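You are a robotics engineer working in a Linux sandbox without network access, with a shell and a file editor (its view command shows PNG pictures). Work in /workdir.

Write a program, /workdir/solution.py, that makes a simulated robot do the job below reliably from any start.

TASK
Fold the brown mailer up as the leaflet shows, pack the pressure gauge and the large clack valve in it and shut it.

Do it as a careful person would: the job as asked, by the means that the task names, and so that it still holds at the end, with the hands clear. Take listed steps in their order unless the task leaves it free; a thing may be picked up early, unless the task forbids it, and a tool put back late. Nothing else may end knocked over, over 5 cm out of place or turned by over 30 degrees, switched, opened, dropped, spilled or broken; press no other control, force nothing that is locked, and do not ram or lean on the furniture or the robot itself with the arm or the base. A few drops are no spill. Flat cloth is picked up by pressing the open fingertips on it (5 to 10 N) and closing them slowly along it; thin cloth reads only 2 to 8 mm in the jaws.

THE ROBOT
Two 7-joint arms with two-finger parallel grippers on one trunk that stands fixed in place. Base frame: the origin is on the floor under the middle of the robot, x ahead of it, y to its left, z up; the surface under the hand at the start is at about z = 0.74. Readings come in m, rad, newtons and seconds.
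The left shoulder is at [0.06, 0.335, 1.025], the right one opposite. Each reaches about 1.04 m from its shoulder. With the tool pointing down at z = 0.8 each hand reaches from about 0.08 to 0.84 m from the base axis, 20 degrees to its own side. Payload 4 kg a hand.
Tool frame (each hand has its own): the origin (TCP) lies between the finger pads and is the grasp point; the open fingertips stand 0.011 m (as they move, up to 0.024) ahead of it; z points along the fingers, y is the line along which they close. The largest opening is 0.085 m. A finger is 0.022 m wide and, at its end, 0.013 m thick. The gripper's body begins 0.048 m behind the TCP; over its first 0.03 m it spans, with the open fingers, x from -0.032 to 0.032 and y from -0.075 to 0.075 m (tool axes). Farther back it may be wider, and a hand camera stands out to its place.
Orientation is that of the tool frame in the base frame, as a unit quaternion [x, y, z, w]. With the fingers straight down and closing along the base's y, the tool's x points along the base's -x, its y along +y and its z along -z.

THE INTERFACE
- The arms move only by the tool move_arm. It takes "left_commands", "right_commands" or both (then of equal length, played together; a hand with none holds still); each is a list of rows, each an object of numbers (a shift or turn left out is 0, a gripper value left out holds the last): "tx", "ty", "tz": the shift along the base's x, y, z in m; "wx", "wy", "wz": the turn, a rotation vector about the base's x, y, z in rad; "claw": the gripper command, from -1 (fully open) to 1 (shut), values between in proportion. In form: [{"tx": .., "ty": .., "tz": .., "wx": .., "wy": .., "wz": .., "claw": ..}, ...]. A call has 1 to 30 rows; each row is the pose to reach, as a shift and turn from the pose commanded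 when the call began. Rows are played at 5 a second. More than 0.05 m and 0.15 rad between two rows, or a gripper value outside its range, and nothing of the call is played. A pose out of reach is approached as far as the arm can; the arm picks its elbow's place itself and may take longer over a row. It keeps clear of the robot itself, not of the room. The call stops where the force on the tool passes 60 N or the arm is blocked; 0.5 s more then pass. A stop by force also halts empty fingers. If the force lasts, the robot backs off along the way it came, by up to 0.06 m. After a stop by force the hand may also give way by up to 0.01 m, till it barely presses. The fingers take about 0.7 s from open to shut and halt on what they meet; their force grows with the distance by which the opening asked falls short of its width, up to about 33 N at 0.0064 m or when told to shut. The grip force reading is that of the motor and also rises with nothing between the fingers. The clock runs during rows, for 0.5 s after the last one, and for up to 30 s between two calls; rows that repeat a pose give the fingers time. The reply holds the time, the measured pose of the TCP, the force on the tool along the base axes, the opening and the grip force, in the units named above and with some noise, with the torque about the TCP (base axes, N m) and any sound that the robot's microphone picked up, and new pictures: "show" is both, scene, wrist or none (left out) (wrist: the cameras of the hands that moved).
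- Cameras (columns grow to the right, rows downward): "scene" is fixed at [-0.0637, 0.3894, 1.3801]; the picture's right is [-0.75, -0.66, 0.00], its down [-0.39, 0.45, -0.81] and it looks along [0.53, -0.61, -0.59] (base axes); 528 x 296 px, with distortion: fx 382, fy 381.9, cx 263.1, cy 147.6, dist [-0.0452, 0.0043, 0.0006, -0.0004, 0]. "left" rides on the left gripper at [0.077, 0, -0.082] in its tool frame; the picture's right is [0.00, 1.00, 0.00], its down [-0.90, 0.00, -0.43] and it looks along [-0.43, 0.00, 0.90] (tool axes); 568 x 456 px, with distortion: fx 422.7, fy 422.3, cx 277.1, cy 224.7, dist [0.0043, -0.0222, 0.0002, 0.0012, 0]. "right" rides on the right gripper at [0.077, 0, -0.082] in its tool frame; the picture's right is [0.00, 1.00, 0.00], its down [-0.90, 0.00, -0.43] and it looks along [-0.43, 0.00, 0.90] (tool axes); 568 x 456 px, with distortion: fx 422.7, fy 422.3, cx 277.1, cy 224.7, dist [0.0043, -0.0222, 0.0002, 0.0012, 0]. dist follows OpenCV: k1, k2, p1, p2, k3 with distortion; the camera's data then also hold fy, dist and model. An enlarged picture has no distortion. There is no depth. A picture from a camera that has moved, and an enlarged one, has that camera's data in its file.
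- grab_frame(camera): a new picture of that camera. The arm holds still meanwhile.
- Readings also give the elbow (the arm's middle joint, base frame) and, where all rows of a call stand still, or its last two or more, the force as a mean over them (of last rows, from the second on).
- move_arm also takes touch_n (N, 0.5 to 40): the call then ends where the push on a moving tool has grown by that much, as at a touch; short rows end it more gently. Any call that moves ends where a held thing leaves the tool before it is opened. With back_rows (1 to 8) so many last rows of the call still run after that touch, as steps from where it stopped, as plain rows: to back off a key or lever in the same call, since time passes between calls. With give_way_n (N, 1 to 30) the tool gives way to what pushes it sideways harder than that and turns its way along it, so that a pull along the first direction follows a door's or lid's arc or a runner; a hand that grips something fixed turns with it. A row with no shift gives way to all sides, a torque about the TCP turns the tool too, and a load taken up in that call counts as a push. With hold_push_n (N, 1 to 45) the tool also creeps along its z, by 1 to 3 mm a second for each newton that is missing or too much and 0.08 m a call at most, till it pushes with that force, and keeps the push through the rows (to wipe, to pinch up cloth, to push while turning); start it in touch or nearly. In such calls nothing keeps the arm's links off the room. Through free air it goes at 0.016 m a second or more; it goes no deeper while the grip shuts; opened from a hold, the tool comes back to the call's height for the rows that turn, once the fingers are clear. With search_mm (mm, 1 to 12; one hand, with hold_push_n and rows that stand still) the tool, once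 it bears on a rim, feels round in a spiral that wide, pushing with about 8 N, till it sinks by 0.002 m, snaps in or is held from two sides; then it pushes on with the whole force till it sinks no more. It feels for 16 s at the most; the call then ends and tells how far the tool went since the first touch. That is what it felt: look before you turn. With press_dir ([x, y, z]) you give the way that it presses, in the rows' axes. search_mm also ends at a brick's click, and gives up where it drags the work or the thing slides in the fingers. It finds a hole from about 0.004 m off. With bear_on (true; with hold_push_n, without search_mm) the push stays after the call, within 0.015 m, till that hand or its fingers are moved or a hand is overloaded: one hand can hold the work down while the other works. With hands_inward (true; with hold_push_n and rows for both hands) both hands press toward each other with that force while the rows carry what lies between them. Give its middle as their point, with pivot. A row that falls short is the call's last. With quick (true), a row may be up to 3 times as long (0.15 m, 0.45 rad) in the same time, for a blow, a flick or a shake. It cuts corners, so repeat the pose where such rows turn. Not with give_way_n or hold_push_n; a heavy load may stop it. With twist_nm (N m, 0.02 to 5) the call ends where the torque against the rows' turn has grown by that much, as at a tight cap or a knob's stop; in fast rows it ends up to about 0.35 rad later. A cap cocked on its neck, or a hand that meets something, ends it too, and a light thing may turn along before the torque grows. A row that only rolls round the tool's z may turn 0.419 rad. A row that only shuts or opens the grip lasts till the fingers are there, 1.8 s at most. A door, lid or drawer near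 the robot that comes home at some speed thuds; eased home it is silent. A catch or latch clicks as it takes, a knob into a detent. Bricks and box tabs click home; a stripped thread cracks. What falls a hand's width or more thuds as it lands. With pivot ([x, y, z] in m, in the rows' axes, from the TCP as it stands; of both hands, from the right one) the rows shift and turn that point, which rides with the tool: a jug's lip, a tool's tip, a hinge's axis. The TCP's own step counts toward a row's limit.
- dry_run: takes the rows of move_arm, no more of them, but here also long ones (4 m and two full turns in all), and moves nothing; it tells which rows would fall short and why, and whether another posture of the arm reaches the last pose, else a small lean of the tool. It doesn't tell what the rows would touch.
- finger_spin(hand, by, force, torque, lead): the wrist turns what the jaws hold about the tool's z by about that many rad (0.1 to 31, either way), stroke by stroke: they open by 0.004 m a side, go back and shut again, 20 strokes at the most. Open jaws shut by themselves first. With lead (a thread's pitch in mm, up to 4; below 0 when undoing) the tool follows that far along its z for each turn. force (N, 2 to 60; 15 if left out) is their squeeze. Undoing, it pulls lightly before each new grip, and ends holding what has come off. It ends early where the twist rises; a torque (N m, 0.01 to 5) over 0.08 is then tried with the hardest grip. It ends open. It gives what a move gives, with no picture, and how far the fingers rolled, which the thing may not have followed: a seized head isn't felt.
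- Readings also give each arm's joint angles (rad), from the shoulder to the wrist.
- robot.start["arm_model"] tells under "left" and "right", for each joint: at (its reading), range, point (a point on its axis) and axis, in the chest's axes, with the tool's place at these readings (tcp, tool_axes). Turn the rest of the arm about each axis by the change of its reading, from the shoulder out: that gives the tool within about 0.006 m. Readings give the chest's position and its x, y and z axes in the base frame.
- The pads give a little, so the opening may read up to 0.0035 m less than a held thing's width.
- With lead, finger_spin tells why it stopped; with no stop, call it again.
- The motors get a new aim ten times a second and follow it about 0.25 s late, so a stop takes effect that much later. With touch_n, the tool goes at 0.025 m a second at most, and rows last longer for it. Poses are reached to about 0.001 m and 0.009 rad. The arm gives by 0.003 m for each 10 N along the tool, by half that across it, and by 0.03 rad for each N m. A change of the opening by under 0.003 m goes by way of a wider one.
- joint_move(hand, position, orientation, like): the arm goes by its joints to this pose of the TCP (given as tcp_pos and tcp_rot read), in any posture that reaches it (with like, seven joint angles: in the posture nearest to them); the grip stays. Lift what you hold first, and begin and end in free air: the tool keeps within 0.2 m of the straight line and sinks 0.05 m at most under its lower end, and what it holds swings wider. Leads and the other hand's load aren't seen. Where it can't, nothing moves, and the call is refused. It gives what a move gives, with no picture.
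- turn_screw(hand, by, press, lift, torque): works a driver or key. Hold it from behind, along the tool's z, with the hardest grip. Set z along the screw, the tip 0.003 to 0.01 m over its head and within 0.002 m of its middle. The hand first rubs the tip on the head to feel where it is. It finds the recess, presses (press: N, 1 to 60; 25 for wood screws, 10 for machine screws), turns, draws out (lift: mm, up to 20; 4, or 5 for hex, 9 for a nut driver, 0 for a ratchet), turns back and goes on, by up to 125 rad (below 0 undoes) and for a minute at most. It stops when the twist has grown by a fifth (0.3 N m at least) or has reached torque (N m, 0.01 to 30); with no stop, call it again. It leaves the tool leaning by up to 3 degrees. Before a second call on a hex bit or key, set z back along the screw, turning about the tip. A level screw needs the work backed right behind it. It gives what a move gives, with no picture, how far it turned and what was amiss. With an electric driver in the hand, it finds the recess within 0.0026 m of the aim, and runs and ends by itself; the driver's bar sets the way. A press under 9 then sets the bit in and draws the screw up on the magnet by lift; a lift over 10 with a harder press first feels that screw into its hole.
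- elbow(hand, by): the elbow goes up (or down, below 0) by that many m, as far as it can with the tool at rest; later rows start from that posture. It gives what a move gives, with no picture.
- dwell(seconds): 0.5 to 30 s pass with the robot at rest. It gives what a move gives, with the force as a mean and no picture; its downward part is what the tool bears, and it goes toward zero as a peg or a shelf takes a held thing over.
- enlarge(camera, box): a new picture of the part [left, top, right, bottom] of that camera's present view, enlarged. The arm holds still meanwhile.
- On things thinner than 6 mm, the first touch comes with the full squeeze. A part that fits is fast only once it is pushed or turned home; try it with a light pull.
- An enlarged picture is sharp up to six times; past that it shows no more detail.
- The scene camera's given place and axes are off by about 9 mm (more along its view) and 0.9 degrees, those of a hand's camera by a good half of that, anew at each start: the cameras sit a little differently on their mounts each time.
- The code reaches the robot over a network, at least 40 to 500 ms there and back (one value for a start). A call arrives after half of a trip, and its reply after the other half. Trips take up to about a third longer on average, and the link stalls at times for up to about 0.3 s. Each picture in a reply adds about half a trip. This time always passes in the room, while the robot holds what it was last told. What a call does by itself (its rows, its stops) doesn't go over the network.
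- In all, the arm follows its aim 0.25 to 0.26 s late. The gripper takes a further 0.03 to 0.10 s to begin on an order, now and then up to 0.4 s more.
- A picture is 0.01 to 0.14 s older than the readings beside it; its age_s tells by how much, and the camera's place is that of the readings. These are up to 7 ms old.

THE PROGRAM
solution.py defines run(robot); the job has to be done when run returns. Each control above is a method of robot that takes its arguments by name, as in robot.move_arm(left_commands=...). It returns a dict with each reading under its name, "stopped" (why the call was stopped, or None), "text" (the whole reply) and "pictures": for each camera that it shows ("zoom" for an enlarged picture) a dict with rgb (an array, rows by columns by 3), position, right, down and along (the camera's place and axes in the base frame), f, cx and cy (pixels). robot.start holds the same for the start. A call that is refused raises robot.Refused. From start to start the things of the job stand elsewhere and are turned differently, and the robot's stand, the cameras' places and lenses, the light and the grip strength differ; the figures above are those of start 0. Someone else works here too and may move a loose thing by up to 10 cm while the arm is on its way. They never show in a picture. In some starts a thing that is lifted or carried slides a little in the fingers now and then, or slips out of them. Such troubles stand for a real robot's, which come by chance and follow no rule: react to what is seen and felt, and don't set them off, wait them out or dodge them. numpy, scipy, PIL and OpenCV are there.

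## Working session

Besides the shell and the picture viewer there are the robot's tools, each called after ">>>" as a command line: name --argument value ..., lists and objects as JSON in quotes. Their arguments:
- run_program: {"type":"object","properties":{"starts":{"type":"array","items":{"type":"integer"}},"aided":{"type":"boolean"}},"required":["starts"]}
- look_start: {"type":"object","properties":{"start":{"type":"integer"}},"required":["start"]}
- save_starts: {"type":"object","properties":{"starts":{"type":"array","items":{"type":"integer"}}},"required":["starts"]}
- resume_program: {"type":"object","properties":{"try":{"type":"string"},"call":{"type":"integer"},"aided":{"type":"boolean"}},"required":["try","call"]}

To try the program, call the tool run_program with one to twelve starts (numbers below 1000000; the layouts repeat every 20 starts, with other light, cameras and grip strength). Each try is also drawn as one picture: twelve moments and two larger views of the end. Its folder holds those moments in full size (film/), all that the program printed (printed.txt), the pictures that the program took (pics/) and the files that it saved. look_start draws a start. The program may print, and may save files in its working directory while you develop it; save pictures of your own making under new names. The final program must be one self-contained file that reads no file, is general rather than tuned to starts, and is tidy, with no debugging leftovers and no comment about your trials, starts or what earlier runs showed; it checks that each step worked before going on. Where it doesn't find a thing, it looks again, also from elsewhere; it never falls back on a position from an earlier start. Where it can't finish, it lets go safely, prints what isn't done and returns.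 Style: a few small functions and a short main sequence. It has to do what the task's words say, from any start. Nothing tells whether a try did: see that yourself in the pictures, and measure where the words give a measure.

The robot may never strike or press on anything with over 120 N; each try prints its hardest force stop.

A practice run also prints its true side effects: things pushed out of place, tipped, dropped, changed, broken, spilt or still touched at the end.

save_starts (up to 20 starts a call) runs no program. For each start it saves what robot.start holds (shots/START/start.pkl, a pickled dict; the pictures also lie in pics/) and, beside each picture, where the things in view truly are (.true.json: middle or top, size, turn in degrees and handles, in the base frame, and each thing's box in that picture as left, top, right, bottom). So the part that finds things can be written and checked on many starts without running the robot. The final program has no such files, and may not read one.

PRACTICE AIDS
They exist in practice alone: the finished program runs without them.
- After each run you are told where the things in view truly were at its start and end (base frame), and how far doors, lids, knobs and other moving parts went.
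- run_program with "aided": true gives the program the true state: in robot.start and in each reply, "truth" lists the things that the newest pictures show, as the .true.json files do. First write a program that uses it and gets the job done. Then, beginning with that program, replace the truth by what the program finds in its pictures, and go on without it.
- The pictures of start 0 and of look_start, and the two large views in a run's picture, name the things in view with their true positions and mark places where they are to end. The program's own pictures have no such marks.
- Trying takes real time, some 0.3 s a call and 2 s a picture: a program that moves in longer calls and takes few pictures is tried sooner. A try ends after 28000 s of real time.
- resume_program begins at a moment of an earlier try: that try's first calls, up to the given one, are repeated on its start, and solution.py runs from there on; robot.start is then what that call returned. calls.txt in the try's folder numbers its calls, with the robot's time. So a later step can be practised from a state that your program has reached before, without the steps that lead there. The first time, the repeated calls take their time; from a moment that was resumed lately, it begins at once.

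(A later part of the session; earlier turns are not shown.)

```bash
cd /workdir; cat src/a_core.py; cat src/c_place.py
```

```text
"""Folds the brown mailer, packs the pressure gauge and the clack valve in it and shuts it.

Lengths are in mm and angles in degrees. Most moves are given in the box frame: its origin lies on the table under the
middle of the mailer's floor, X points to the right side wall and Y to the lid.
"""
import re

import cv2
import numpy as np
from numpy.linalg import norm
from scipy.optimize import least_squares
from scipy.spatial.transform import Rotation as Rot

TABLE = 740.
HANDS = ('left', 'right')
SIDE = {'left': -1, 'right': 1}
HAND = {-1: 'left', 1: 'right'}
SHOULDER = {'left': np.array([60., 335, 1025 - TABLE]), 'right': np.array([60., -335, 1025 - TABLE])}
DOWN = Rot.from_quat([0, 1, 0, 0])
UP = np.array([0., 0, 1])
LEVEL = np.array([1., 1, 0])


class NotDone(Exception):
    """A step has not worked."""


def check(ok, trouble):
    if not ok:
        raise NotDone(trouble)


def until_done(step, trouble, times=3):
    """Repeats a step, which is told the number of its attempt, until it reports success."""
    check(any(step(attempt) for attempt in range(times)), trouble)


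def vec(*a):
    return np.array(a, float)


def unit(v):
    return np.asarray(v, float) / norm(v)


def sind(a):
    return np.sin(np.radians(a))


def cosd(a):
    return np.cos(np.radians(a))


def turn(x=0., y=0., z=0.):
    return Rot.from_rotvec([x, y, z], degrees=True)


def placed(pose, points):
    """Points of a frame with this x, y and yaw, in the base frame."""
    return np.asarray(points) @ turn(z=pose[2]).as_matrix().T + [pose[0], pose[1], 0]


# ---------------------------------------------------------------- moving the arms

def tool(spin=0., lean_x=0., lean_y=0.):
    """Tool axes in the box frame. Spin 0 closes along X with the camera in front; the wrist leans toward +X, +Y."""
    return turn(-lean_y, lean_x) * turn(z=90 + spin) * DOWN


def tip(gap=0., x=0., y=0.):
    """A point at the fingers' ends, in tool axes."""
    return vec(x, y, 24 - 13 * (gap / 85) ** 2)


def lean_and_spin(hand, R):
    """Splits an orientation into a lean and a spin that lies within the wrist's range."""
    z = -R.apply(UP)
    axis = np.cross(UP, z)
    lean = axis / max(norm(axis), 1e-9) * np.degrees(np.arccos(np.clip(z[2], -1, 1)))
    spin = (turn(*lean).inv() * R * DOWN.inv()).as_rotvec(degrees=True)[2]
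    low = -50 if hand == 'left' else -310
    return vec(lean[0], lean[1], (spin - low) % 360 + low)


class Arms:
    """Moves points of the tools along paths in the box frame. Heights count from the table."""

    def __init__(self, robot):
        self.robot, self.reply, self.box = robot, robot.start, vec(0, 0, -90)
        self.aim = {h: self.measured(h) for h in HANDS}
        self.grip, self.pressing, self.clicks = {h: 85. for h in HANDS}, {}, 0

    @property
    def axes(self):
        return turn(z=self.box[2])

    def local(self, p):
        return self.axes.inv().apply(p - self.box * LEVEL)

    def measured(self, hand):
        return 1000 * vec(*self.reply[hand + '_tcp_pos']) - TABLE * UP, Rot.from_quat(self.reply[hand + '_tcp_rot'])

    def gap(self, hand):
        return 1000 * self.reply[hand + '_finger_gap']

    def force(self, hand):
        return self.axes.inv().apply(self.reply[hand + '_ft_force'])

    def where(self, hand, point=tip(), aimed=False):
        p, R = self.aim[hand] if aimed else self.measured(hand)
        return self.local(p + R.apply(point))

    def turned(self, hand):
        return self.axes.inv() * self.aim[hand][1]

    def settle(self, *hands):
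        """Counts later moves from the measured pose, which takes out the arm's standing error."""
        self.aim.update({h: self.measured(h) for h in hands})

    def row(self, p, R, point, gap):
        return placed(self.box, p - R.apply(point)), self.axes * R, gap

    def rows(self, hand, poses, point=tip(), gap=None, pace=35.):
        """Cuts a path into rows of at most pace mm."""
        p, R = self.aim[hand]
        a, q0, rows = p + R.apply(point), lean_and_spin(hand, R), []
        for p, R in poses:
            b, q1 = placed(self.box, p), lean_and_spin(hand, self.axes * R)
            n = int(max(norm(b - a) / pace, norm(q1 - q0) / 6)) + 1
            for k in np.arange(1, n + 1) / n:
                q = q0 + (q1 - q0) * k
                R = turn(q[0], q[1]) * turn(z=q[2]) * DOWN
                rows.append((a + (b - a) * k - R.apply(point), R, gap))
            a, q0 = b, q1
        return rows

    def command(self, hand, p, R, gap):
        values = [*(p - self.aim[hand][0]) / 1000, *(R * self.aim[hand][1].inv()).as_rotvec()]
        values += [] if gap is None else [np.clip(1 - gap / 42.5, -1, 1)]
        return dict(zip(('tx', 'ty', 'tz', 'wx', 'wy', 'wz', 'claw'), map(float, values)))

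    def distance(self, rows, k):
        return sum(norm(rows[h][k][0] - self.aim[h][0]) + 300 * (rows[h][k][1] * self.aim[h][1].inv()).magnitude()
                   for h in rows)

    def send(self, rows, **options):
        self.reply = self.robot.move_arm(**{h + '_commands': [self.command(h, *row) for row in rows[h]] for h in rows},
                                         **options)
        self.clicks += self.reply['text'].count('click')
        for hand in rows:
            p, R, gap = rows[hand][-1]
            self.aim[hand], self.grip[hand] = (p, R), self.grip[hand] if gap is None else gap
        short = re.search(r'out of reach.*?row (\d+)', self.reply['text'])
        if self.reply['stopped'] or short or 'hold_push_n' in options:
            self.settle(*rows)
        return self.reply['stopped'], int(short[1]) if short else 30

    def play(self, rows, may_stop=False, **options):
        """Plays rows for one or both hands; False if stopped. Goes on after a short row or card that springs free."""
        count, first, springs = max(map(len, rows.values())), 0, 0
        rows = {h: r + r[-1:] * (count - len(r)) for h, r in rows.items()}
        may_stop = may_stop or 'touch_n' in options or 'hold_push_n' in options
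        while first < count:
            stop, played = self.send({h: rows[h][first:first + 30] for h in rows}, **options)
            if not stop:
                first += played
            elif 'left the tool' in stop and not may_stop and springs < 3:
                played = range(first, first + int(re.search(r'row (\d+)', stop)[1]))
                first, springs = min(played, key=lambda k: self.distance(rows, k)), springs + 1
            else:
                check(may_stop, 'the arm was stopped: ' + stop)
                return False
        return True

    def paths(self, poses, point=tip(), gap=None, pace=35., push=None, **options):
        if push is not None:
            options.update(hold_push_n=float(norm(push)), press_dir=list(self.axes.apply(unit(push))))
        return self.play({h: self.rows(h, poses[h], point, gap, pace) for h in poses}, **options)

    def path(self, hand, poses, point=tip(), **options):
        return self.paths({hand: poses}, point, **options)

    def go(self, hand, p, R, point=tip(), rest=0, **options):
        return self.path(hand, [(vec(*p), R)] * (1 + rest), point, **options)

    def shift(self, hand, by, **options):
        return self.go(hand, self.where(hand, aimed=True) + by, self.turned(hand), **options)

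    def dwell(self, seconds):
        self.reply = self.robot.dwell(seconds=seconds)

    def hold(self, hand, p, R, point, gap, force, slant=0.):
        """Presses the mailer down at p until release; the slant offsets the arm's sideways give."""
        self.path(hand, [(p + [30 * SIDE[hand], 0, 100], R), (p + 11 * UP, R)], point, gap=gap)
        self.go(hand, p - 6 * UP, R, point, touch_n=3)
        self.pressing[hand] = unit(slant * unit((self.local(SHOULDER[hand]) - p) * LEVEL) - UP)
        self.shift(hand, 0, rest=5, push=force * self.pressing[hand], bear_on=True)
        check(norm(self.where(hand, point) - p) < 12 and self.force(hand)[2] > force / 2, 'holding the mailer down')

    def release(self, hand, rise=60):
        clear = self.where(hand) - 45 * self.pressing.pop(hand)
        self.go(hand, clear, self.turned(hand), pace=15, rest=1)
        self.settle(hand)
        self.shift(hand, [30 * SIDE[hand], 0, rise])


# ---------------------------------------------------------------- finding the mailer and the things

MIDDLE = vec(0, 45, 0)


def wrist_offset(hand, p):
    """From the shoulder to the wrist of an upright hand with its fingertips at p."""
    return p + 334 * UP - SHOULDER[hand]


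def least_spin(hand, places):
    """How far the hand must be spun, its own way round, to keep the wrist off its limit at these places."""
    return 20 + max(-SIDE[hand] * np.degrees(np.arctan2(*wrist_offset(hand, p)[1::-1])) for p in places)


class Job(Arms):
    """The arms, with their cameras and what these have seen of the table and the things on it."""

    def __init__(self, robot):
        super().__init__(robot)
        self.cameras, self.things = {h: Camera() for h in HANDS}, {}
        self.bare = self.edge = self.goal = None

    def upright(self, p, spin=0.):
        """The pose in the box frame of a hand that points down at p of the base frame."""
        return self.local(p), self.axes.inv() * turn(z=spin) * DOWN

    def look(self, places, spin=0.):
        """Brings open hands up, across and down to these places of the base frame and returns what they see."""
        rise, poses = {}, {}
        for hand, p in places.items():
            wrist, here = wrist_offset(hand, p), self.where(hand, tip(85), aimed=True)
            p = p - wrist * LEVEL * max(0, 1 - np.sqrt(680 ** 2 - wrist[2] ** 2) / norm(wrist * LEVEL))
            there, R = self.upright(p, -SIDE[hand] * max(spin, least_spin(hand, [p]) - 8))
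            top = max(here[2], there[2]) * UP
            rise[hand], poses[hand] = [(here * LEVEL + top, self.turned(hand))], [(there * LEVEL + top, R), (there, R)]
        self.paths(rise, tip(85))
        self.paths(poses, tip(85), gap=85)
        self.paths({h: poses[h][-1:] for h in poses}, tip(85), show='wrist')
        self.settle(*poses)
        return [View(self.reply['pictures'][h], self.cameras[h]) for h in poses]

    def look_at_mailer(self, ahead, height, hands=HANDS, spin=0.):
        return self.look({h: placed(self.box, MIDDLE) + [ahead, -170 * SIDE[h], height] for h in hands}, spin)


def find_blank(job):
    """Looks over the whole table for the flat blank."""
    views = []
    for x in (300, 520):
        views += job.look({h: vec(x, -70 - 200 * SIDE[h], 340) for h in HANDS})
    job.box = search(views)
    return views


def survey(job):
    """Finds the blank, calibrates the cameras on it, finds the things and the bare table, and picks the work place."""
    for _ in range(3):
        wide = find_blank(job)
        views = job.look_at_mailer(-60, 280) + job.look_at_mailer(40, 280, spin=180) + job.look_at_mailer(0, 200, spin=250)
        job.box, share = fit(wide + views, job.box, cameras=job.cameras.values())
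        if share > 0.3:
            break
    check(share > 0.3, 'finding the flat mailer')
    ring, plans = abs(distance_from(cover(job.box)) - 26) < 14, [(view.camera, view.plan()) for view in wide + views]
    for camera in job.cameras.values():
        camera.wood = np.nanmedian([plan[ring] for owner, plan in plans if owner is camera], (0, 1))
    bare = np.any([(abs(plan - camera.wood) < [0.07, 0.2, 1]).all(2) for camera, plan in plans], 0)
    locate(job, FLAT)
    for name in THINGS:
        score, job.things[name], _ = max((view.find(name) for view in wide[::2]), key=lambda found: found[0])
        if score < LIKENESS:
            sight(job, name)
    job.bare = cv2.medianBlur(np.uint8(bare), 5) > cover(job.box)
    job.edge, job.goal = work_place(job.bare, job.box)


def locate(job, angles, hands=HANDS):
    """Measures where the mailer is, folded to these angles; searches more widely if it isn't where it was."""
    near = [vec(x, 0, 0) for x in (0, -14, 14)]
    far = [vec(x, y, 0) for x in range(-100, 101, 25) for y in range(-100, 101, 40)]
    for attempt in range(4):
        views = job.look_at_mailer(-85, 320 if attempt % 2 else 220, hands)
        pose, share = max((fit(views, job.box + shift, angles) for shift in (far if attempt % 2 else near)),
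                          key=lambda found: found[1])
        if share > (0.6 if 'outer' in angles else 0.2):
            moved, job.box = norm(pose - job.box), pose
            if moved < 25:
                return views
        elif angles is FLAT and hands is HANDS and attempt % 2:
            find_blank(job)
    raise NotDone('finding the mailer again')


def sight(job, name):
    """Finds a thing's place and yaw from close above, searching the table if it isn't where it was."""
    lookouts = [job.things[name] + 260 * UP] + [vec(x, y, 300) for x, y in ((300, 200), (520, 200), (520, 0), (300, 0))]
    place = job.things[name] + 110 * UP
    for _ in range(12):
        score, p, yaw = job.look({'left': place - [20, 0, 0]})[0].find(name)
        if score > LIKENESS and norm(p + 110 * UP - place) < 45:
            job.things[name] = p
            return p, yaw
        if score < LIKENESS and not lookouts:
            break
        place = p + 110 * UP if score > LIKENESS else lookouts.pop(0)
    raise NotDone('finding the ' + name)


# ---------------------------------------------------------------- carrying the things

def pick(job, p, yaw, width):
    """Grips a thing across its width with the left hand and lifts it a little; False if the jaws miss it."""
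    least = least_spin('left', [p])
    (p, R), P = job.upright(p, (yaw - 90 - least) % 180 + least), tip(width)
    job.path('left', [(p + 110 * UP, R), (p + 28 * UP, R)], P, gap=width + 26)
    if job.go('left', p + 4 * UP, R, P, touch_n=5):
        job.shift('left', 0, gap=0, rest=3)
        if abs(job.gap('left') - width) < 3:
            return job.go('left', p + 28 * UP, R, P, may_stop=True)
    job.shift('left', 0, gap=width + 26, rest=2)
    return False


def carry(job, name, way, height, is_there):
    """Picks a thing up, takes it along way(its place) and sets it down at the end; again if it slips out."""
    width = THINGS[name][0]
    for _ in range(6):
        p, yaw = sight(job, name)
        if is_there(p):
            return
        if not pick(job, p, yaw, width):
            continue
        job.path('left', way(job.where('left', tip(width))), tip(width), pace=25, may_stop=True)
        if job.gap('left') > width - 5:
            job.shift('left', (height - job.where('left', tip(width))[2]) * UP, touch_n=4)
        job.things[name], held = placed(job.box, job.where('left', tip(width))) * LEVEL, job.gap('left') > width - 5
        job.shift('left', 0, gap=width + 8, rest=2)
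        job.shift('left', 85 * UP)
        if held and is_there(job.things[name]):
            return
    raise NotDone('carrying the ' + name)


def room_left(goal, way):
    """How far each cell of the plan lies from the blank on its way and from the hands at work on it."""
    busy = cover(*way)
    cv2.fillConvexPoly(busy, cells(placed(goal, [(0, -60, 0), (-250, -60, 0), (-250, 60, 0), (0, 60, 0)])), 1)
    cv2.circle(busy, cells(placed(goal, [-124, 60, 0])), 70 // CELL, 1, -1)
    return distance_from(busy)


def park(job, name, room):
    """Puts a thing on the nearest free spot of the table."""
    cost = norm(PLAN - job.things[name], axis=2) + 3 * np.maximum(PLAN[..., 0] - 600, 0)
    free = (room > 65) & (distance_from(~job.bare) > 45) & (PLAN[..., 1] > 0) & (PLAN[..., 0] < 700)
    for other in THINGS.keys() - {name}:
        free &= norm(PLAN - job.things[other], axis=2) > 85
    check(free.any(), 'finding room for the ' + name)
    spot = PLAN[free][cost[free].argmin()]
    end = job.upright(spot + 28 * UP, max(0, least_spin('left', [spot])))
    carry(job, name, lambda start: [end], 4, lambda p: norm(p - spot) < 8)


# ---------------------------------------------------------------- setting the blank out

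def work_place(bare, blank):
    """The table's near edge, and the pose in which the blank lies square, in easy reach and clear of the leaflet."""
    x, y = PLAN[0, :, 0], PLAN[:, 0, 1]
    edge = x[np.argmax(bare.sum(0) > 30)]
    blocked = (bare | (distance_from(cover(blank)) < 10))[abs(y + 120) < 80].mean(0) < 0.6
    leaflet = min(x[blocked & (x > edge + 300)], default=x[-1])
    return edge, vec(min(max(420, edge + 70), leaflet - 300), -120, -90)


def route(start, goal):
    """Poses that shift the blank's middle to its goal and then turn the blank about it."""
    a, b, sweep = placed(start, MIDDLE), placed(goal, MIDDLE), (goal[2] - start[2] + 180) % 360 - 180
    steps = [(p, start[2]) for p in np.linspace(a, b, int(norm(b - a) / 15) + 2)]
    steps += [(b, start[2] + yaw) for yaw in np.linspace(0, sweep, int(abs(sweep) / 5) + 2)]
    return [vec(*(p - turn(z=yaw).apply(MIDDLE))[:2], yaw) for p, yaw in steps]


def ease(way, corner, edge):
    """How many poses of the way the hands manage in this corner and the opposite one, and with what margin."""
    margins = []
    for pose in way:
        left, right = placed(pose, [corner, -corner])
        reaches = vec(norm(wrist_offset('left', left)), norm(wrist_offset('right', right)))
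        margin = min(*700 - reaches, *reaches - 240, left[1] - right[1], left[0] - edge, right[0] - edge)
        if margin < 0 or abs(pose[2] - way[0][2]) > 100:
            break
        margins.append(margin)
    return len(margins), min(margins, default=0)


def slide(job, way):
    """Slides the blank along its way, as far as two shut hands in opposite corners of its outline can take it."""
    corner = max((vec(139 * a, 68 * b, 0) for a in (-1, 1) for b in (-1, 1)), key=lambda c: ease(way, c, job.edge))
    way = way[:ease(way, corner, job.edge)[0]]
    check(len(way) > 1, 'reaching the flat mailer')
    above, along, sweep = {}, {}, way[-1][2] - way[0][2]
    for hand, pin in (('left', corner), ('right', -corner)):
        s, out = SIDE[hand], np.sign(pin)
        least = least_spin(hand, [placed(pose, pin) for pose in way]) + max(0, s * sweep)
        spin = -s * ((-s * (way[0][2] + 90) - least) % 180 + least) - way[0][2]
        places = [(way[0], pin + 5 * out), *[(pose, pin) for pose in way], (way[-1], pin - 3 * out)]
        along[hand] = [job.upright(placed(pose, p - 1.2 * UP), spin + pose[2]) for pose, p in places]
        above[hand] = [(pin + 5 * out + z * UP, along[hand][0][1]) for z in (200, 60, 12, 12)]
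    job.paths({h: above[h][:1] for h in HANDS}, gap=0, may_stop=True)
    job.paths({h: above[h][1:] for h in HANDS}, may_stop=True)
    job.settle(*HANDS)
    job.paths(along, may_stop=True)
    job.box = way[-1]


def at_work_place(job, slack=1):
    return norm(job.box[:2] - job.goal[:2]) < 7 * slack and abs((job.box[2] - job.goal[2] + 180) % 360 - 180) < 3 * slack


def set_out(job):
    """Brings the blank to the work place, after moving the things out of its way."""
    for _ in range(10):
        way = route(job.box, job.goal)
        room = room_left(job.goal, way)
        crowded = [name for name, p in job.things.items() if room[tuple(cells(p)[::-1])] < 55]
        if crowded:
            job.look({'right': vec(420, -380, 300)})
            park(job, crowded[0], room)
        elif at_work_place(job):
            return
        else:
            slide(job, way)
        locate(job, FLAT)
    raise NotDone('laying the flat mailer square')
```

```bash
cd /workdir; cat src/b_eyes.py
```

```text
# ---------------------------------------------------------------- seeing

# Right half of the blank: each panel's parent, the place of its crease, and its corners. The lid lies toward +Y.
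PANELS = {
    'floor': (None, None, [(0, -51.5), (83.5, -51.5), (83.5, 51.5), (0, 51.5)]),
    'front': ('floor', (0, -51.5), [(0, -51.5), (81, -51.5), (81, -112.4), (0, -112.4)]),
    'back': ('floor', (0, 51.5), [(0, 51.5), (81, 51.5), (81, 112.4), (0, 112.4)]),
    'lid': ('back', (0, 112.4), [(0, 112.4), (72, 112.4), (72, 212), (0, 212)]),
    'tuck': ('lid', (0, 212), [(0, 212), (68, 212), (67.5, 247), (63, 259), (50, 266.4), (0, 266.4)]),
    'wing': ('lid', (72, 0), [(72, 113), (85, 117), (100, 128), (124, 157), (124, 187), (72, 206)]),
    'front ear': ('front', (80, 0), [(80, -54), (127.3, -54), (127.3, -94), (104, -108.5), (80, -110)]),
    'back ear': ('back', (80, 0), [(80, 54), (127.3, 54), (127.3, 94), (104, 108.5), (80, 110)]),
    'outer': ('floor', (83.5, 0), [(83.5, -53), (144.5, -53), (144.5, 53), (83.5, 53)]),
    'strip': ('outer', (144.5, 0), [(144.5, -49), (151, -49), (151, 49), (144.5, 49)]),
    'inner': ('strip', (151, 0), [(151, -49), (210, -46), (210, 46), (151, 49)]),
}
FLAT = {}
BACK_CREASED = {'back': 14.5}
FRONT_UP = {**BACK_CREASED, 'front': 87, 'front ear': -12}
EARS_OUT = {'front': 87, 'back': 87, 'front ear': -12, 'back ear': -12}
WALLS = {'front': 87, 'back': 87, 'front ear': 85, 'back ear': 85}
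TRAY = {'front': 85, 'back': 85, 'front ear': 90, 'back ear': 90, 'outer': 90, 'strip': 90, 'inner': 90}
FLAPS = {**TRAY, 'wing': 95, 'tuck': 60}
AJAR = {**FLAPS, 'lid': 60}
SHUT = {**TRAY, 'back': 91, 'lid': 90, 'wing': 90, 'tuck': 90}

# Each thing's width across its x, and its look from above: discs and bars, each with its pinkness and warmth over wood.
THINGS = {
    'clack valve': (33, [((-16, -21), (3, 21), (0, 0.25)), ((3, -4), (17, 4), (-0.35, 0.55))]),
    'pressure gauge': (38, [((-4, -32), (4, 0), (-0.3, 0.5)), ((0, 0), 19, (-0.2, 0.3)), ((0, 0), 17, (0.13, -0.35))]),
}
LIKENESS = 0.62

# Flat card is pinker than wood, the foot of a wall also warmer and darker: weights and limits for such a step.
SUNLIT = vec(1, 0, 0), vec(1, 0.25, 0.9)
SHADED = vec(1, 0.6, -0.25), vec(1, 0.7, 0.9)

CELL = 4
PLAN = np.stack([*np.meshgrid(np.arange(0, 960, CELL), np.arange(-720, 560, CELL)), np.zeros((320, 240))], -1)


def panels(angles):
    """Yields each panel's name and the corners of its two faces, with the creases at these angles."""
    for name, (_, _, corners) in PANELS.items():
        faces, link = np.array([(x, y, z) for z in (0, 3) for x, y in corners], float), name
        while link != 'floor':
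            parent, crease, _ = PANELS[link]
            fold, pivot = turn(*np.cross(unit([*crease, 0]), UP) * angles.get(link, 0)), vec(*crease, 1.5)
            faces, link = fold.apply(faces - pivot) + pivot, parent
        for s in (-1, 1):
            yield name, (faces * [s, 1, 1]).reshape(2, -1, 3)


def cells(points):
    """Columns and rows in the plan of the table."""
    return np.int32(np.round((np.asarray(points)[..., :2] - PLAN[0, 0, :2]) / CELL))


def cover(*poses):
    """The cells of the plan that the flat blank covers in these poses."""
    mask = np.zeros(PLAN.shape[:2], np.uint8)
    for _, faces in panels(FLAT):
        for pose in poses:
            cv2.fillConvexPoly(mask, cells(placed(pose, faces[0])), 1)
    return mask


def distance_from(mask):
    return CELL * cv2.distanceTransform(np.uint8(mask == 0), cv2.DIST_L2, 5)


def slopes(image):
    return np.nan_to_num(np.stack(np.gradient(cv2.GaussianBlur(np.float32(image), (0, 0), 1), axis=(0, 1)), -1))


class Camera:
    """What is learnt about a hand's camera: how it sits on its mount, and how the table's wood looks to it."""

    def __init__(self):
        self.mount, self.wood = np.zeros(6), None


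class View:
    """A picture as pinkness, warmth and brightness. The first two don't change in shadow."""

    def __init__(self, picture, camera):
        self.lens, self.camera = picture, camera
        self.position = 1000 * vec(*picture['position']) - TABLE * UP
        self.axes = np.array([picture[k] for k in ('right', 'down', 'along')], float).T
        light = np.log(cv2.GaussianBlur(picture['rgb'].astype(np.float32), (0, 0), 0.8) + 2)
        self.colour = light @ np.float32([[1, 1, 1 / 3], [-2, 0, 1 / 3], [1, -1, 1 / 3]])

    def project(self, points):
        lens, mount = self.lens, self.camera.mount
        p = turn(*mount[3:]).apply((points.reshape(-1, 3) - self.position) @ self.axes - mount[:3])
        x, y = np.clip(p[:, :2].T / np.maximum(p[:, 2], 1), -1.2, 1.2)
        (k1, k2, p1, p2, k3), r2 = lens['dist'], x * x + y * y
        k = 1 + r2 * (k1 + r2 * (k2 + r2 * k3))
        u = lens['cx'] + lens['f'] * (x * k + 2 * p1 * x * y + p2 * (r2 + 2 * x * x))
        v = lens['cy'] + lens['fy'] * (y * k + 2 * p2 * x * y + p1 * (r2 + 2 * y * y))
        return np.stack([u, v], -1).reshape(*points.shape[:-1], 2)

    def at(self, pixels):
        return cv2.remap(self.colour, np.float32(pixels), None, cv2.INTER_LINEAR, borderValue=[np.nan] * 3)

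    def plan(self):
        return self.at(self.project(PLAN))

    def mask(self, pose, parts, scale=1):
        mask = np.zeros(scale * np.array(self.colour.shape[:2]), np.uint8)
        for _, faces in parts:
            corners = self.project(placed(pose, faces.reshape(-1, 3)))
            cv2.fillConvexPoly(mask, cv2.convexHull(np.int32(16 * scale * corners)), 1, shift=4)
        return mask

    def outline(self, pose, angles):
        """Points where the mailer's outline runs along the table here, with their pixels and outward normals."""
        parts = list(panels(angles))
        sides = [side for _, faces in parts for side in zip(faces.reshape(-1, 3), np.roll(faces, 1, 1).reshape(-1, 3))]
        points, along = np.array([(a + unit(b - a) * t, unit(b - a)) for a, b in sides if max(a[2], b[2]) < 5
                                  for t in np.arange(3, norm(b - a) - 2, 5)]).transpose(1, 0, 2)
        pixels, mask = self.project(placed(pose, points)), self.mask(pose, parts, 2)
        normals = (self.project(placed(pose, points + along)) - pixels)[:, ::-1] * [1, -1]
        normals /= norm(normals, axis=1, keepdims=True) + 1e-9

        def covered(d):
            return cv2.remap(mask, np.float32(2 * (pixels + d * normals))[None], None, cv2.INTER_NEAREST)[0] > 0

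        normals[~covered(-3)] *= -1
        keep = covered(-3) & ~covered(1.2) & ~covered(8)
        return points[keep], pixels[keep], normals[keep]

    def edges(self, pose, angles, reach):
        """Moves each point of the outline, by up to reach pixels, to the step from card to wood."""
        points, pixels, normals = self.outline(pose, angles)
        if len(points) == 0:
            return points, pixels, normals
        offsets = np.arange(-reach - 5, reach + 5.1, 0.5)
        lines = pixels[:, None] + normals[:, None] * offsets[:, None]
        across = np.mean([self.at(lines + d * normals[:, None, ::-1] * [1, -1]) for d in (-2, 0, 2)], 0)
        step = cv2.filter2D(across, -1, np.float32([[1] * 10 + [0] + [-1] * 10]) / 10)[:, 10:-10]
        weights, limits = SHADED if 'outer' in angles else SUNLIT
        score = np.nan_to_num(step @ weights * (abs(step) < limits).all(2))
        found = np.isfinite(step).all((1, 2)) & (score.max(1) > 0.05)
        return points[found], (pixels + normals * offsets[10 + score.argmax(1), None])[found], normals[found]

    def left_behind(self, pose, before, after):
        """The names of the panels whose former place still shows card."""
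        pink, warm, bright = np.moveaxis(cv2.blur(self.colour, (5, 5)) - self.camera.wood, 2, 0)
        card = (pink > 0.06) & (abs(warm) < 0.25) & (bright > -1.2)
        bare = cv2.dilate(self.mask(pose, panels(after)), np.ones((15, 15))) == 0
        places = [(part[0], bare & (self.mask(pose, [part]) > 0)) for part in panels(before)]
        return {name for name, place in places if place.sum() > 150 and card[place].mean() > 0.7}

    def find(self, name):
        """The best match for a thing that lies on wood or card: its score, place and yaw."""
        height = self.position[2]
        x, y = np.meshgrid(np.arange(-60, 1.2 * height, 2), np.arange(-0.9 * height, 0.9 * height, 2))
        ahead = np.degrees(np.arctan2(*self.axes[1::-1, 2]))
        grid = placed((*self.position[:2], ahead), np.dstack([x, y, 0 * x + 10]))
        colour = np.float32(self.at(self.project(grid)) - self.camera.wood)[..., :2]
        strange = cv2.blur(np.float32(~(abs(colour[..., 1]) < 0.3)), (41, 41))[20:-20, 20:-20]
        colour, best = np.clip(np.nan_to_num(colour), -0.6, 0.6), (0, None, 0)
        for yaw in range(0, 360, 8):
            score = cv2.matchTemplate(colour, sketch(name, yaw), cv2.TM_CCOEFF_NORMED) * (strange < 0.35)
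            row, column = np.unravel_index(score.argmax(), score.shape)
            if score.max() > best[0]:
                best = score.max(), grid[row + 20, column + 20] * LEVEL, ahead + yaw
        return best


def sketch(name, yaw):
    image = np.zeros((82, 82, 2), np.float32)
    for start, end, colour in THINGS[name][1]:
        draw = cv2.circle if np.isscalar(end) else cv2.rectangle
        draw(image, np.add(start, 41), end if np.isscalar(end) else np.add(end, 41), colour, -1)
    image = cv2.warpAffine(image, cv2.getRotationMatrix2D((41, 41), -yaw, 1), (82, 82))
    return cv2.resize(image, (41, 41), interpolation=cv2.INTER_AREA)


def search(views):
    """The pose at which the flat blank's outline best matches the steps in pinkness on the table."""
    field, found = 0, []
    for view in views:
        slope = slopes(view.plan())
        calm = (norm(slope[:, :, 1], axis=2) < 0.05) & (norm(slope[:, :, 2], axis=2) < 0.12)
        field = field + np.clip(slope[:, :, 0], -0.04, 0.04) * calm[..., None]
    for yaw in range(-180, 180, 4):
        shape = slopes(cover((*PLAN[70, 70, :2], yaw))[:141, :141])
        score = cv2.matchTemplate(np.float32(field), shape, cv2.TM_CCORR)
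        row, column = np.unravel_index(score.argmax(), score.shape)
        found.append((score.max(), *PLAN[row + 70, column + 70, :2], yaw))
    return vec(*max(found)[1:])


def fit(views, pose, angles=FLAT, cameras=()):
    """Fits the mailer's pose, and the cameras' mounts, to its outline; also gives the share of it that agrees."""
    for reach in (28, 14, 7, 4):
        marks, guess = [(view, *view.edges(pose, angles, reach)) for view in views], pose

        def misses(x):
            for k, camera in enumerate(cameras):
                camera.mount = x[3 + 6 * k:9 + 6 * k].copy()
            return np.concatenate([np.sum((view.project(placed(x, points)) - pixels) * normals, 1)
                                   for view, points, pixels, normals in marks if len(points)]
                                  + [camera.mount / [3, 3, 4, 0.4, 0.4, 0.4] for camera in cameras]
                                  + [(x[:3] - guess) / [30, 30, 8]])

        x = np.concatenate([pose, *[camera.mount for camera in cameras]])
        x = least_squares(misses, x, loss='cauchy', f_scale=reach / 5).x
        pose, agreeing = x[:3], np.sum(abs(misses(x)[:-len(x)]) < 2)
    return pose, agreeing / max(40, sum(len(view.outline(pose, angles)[0]) for view in views))
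```

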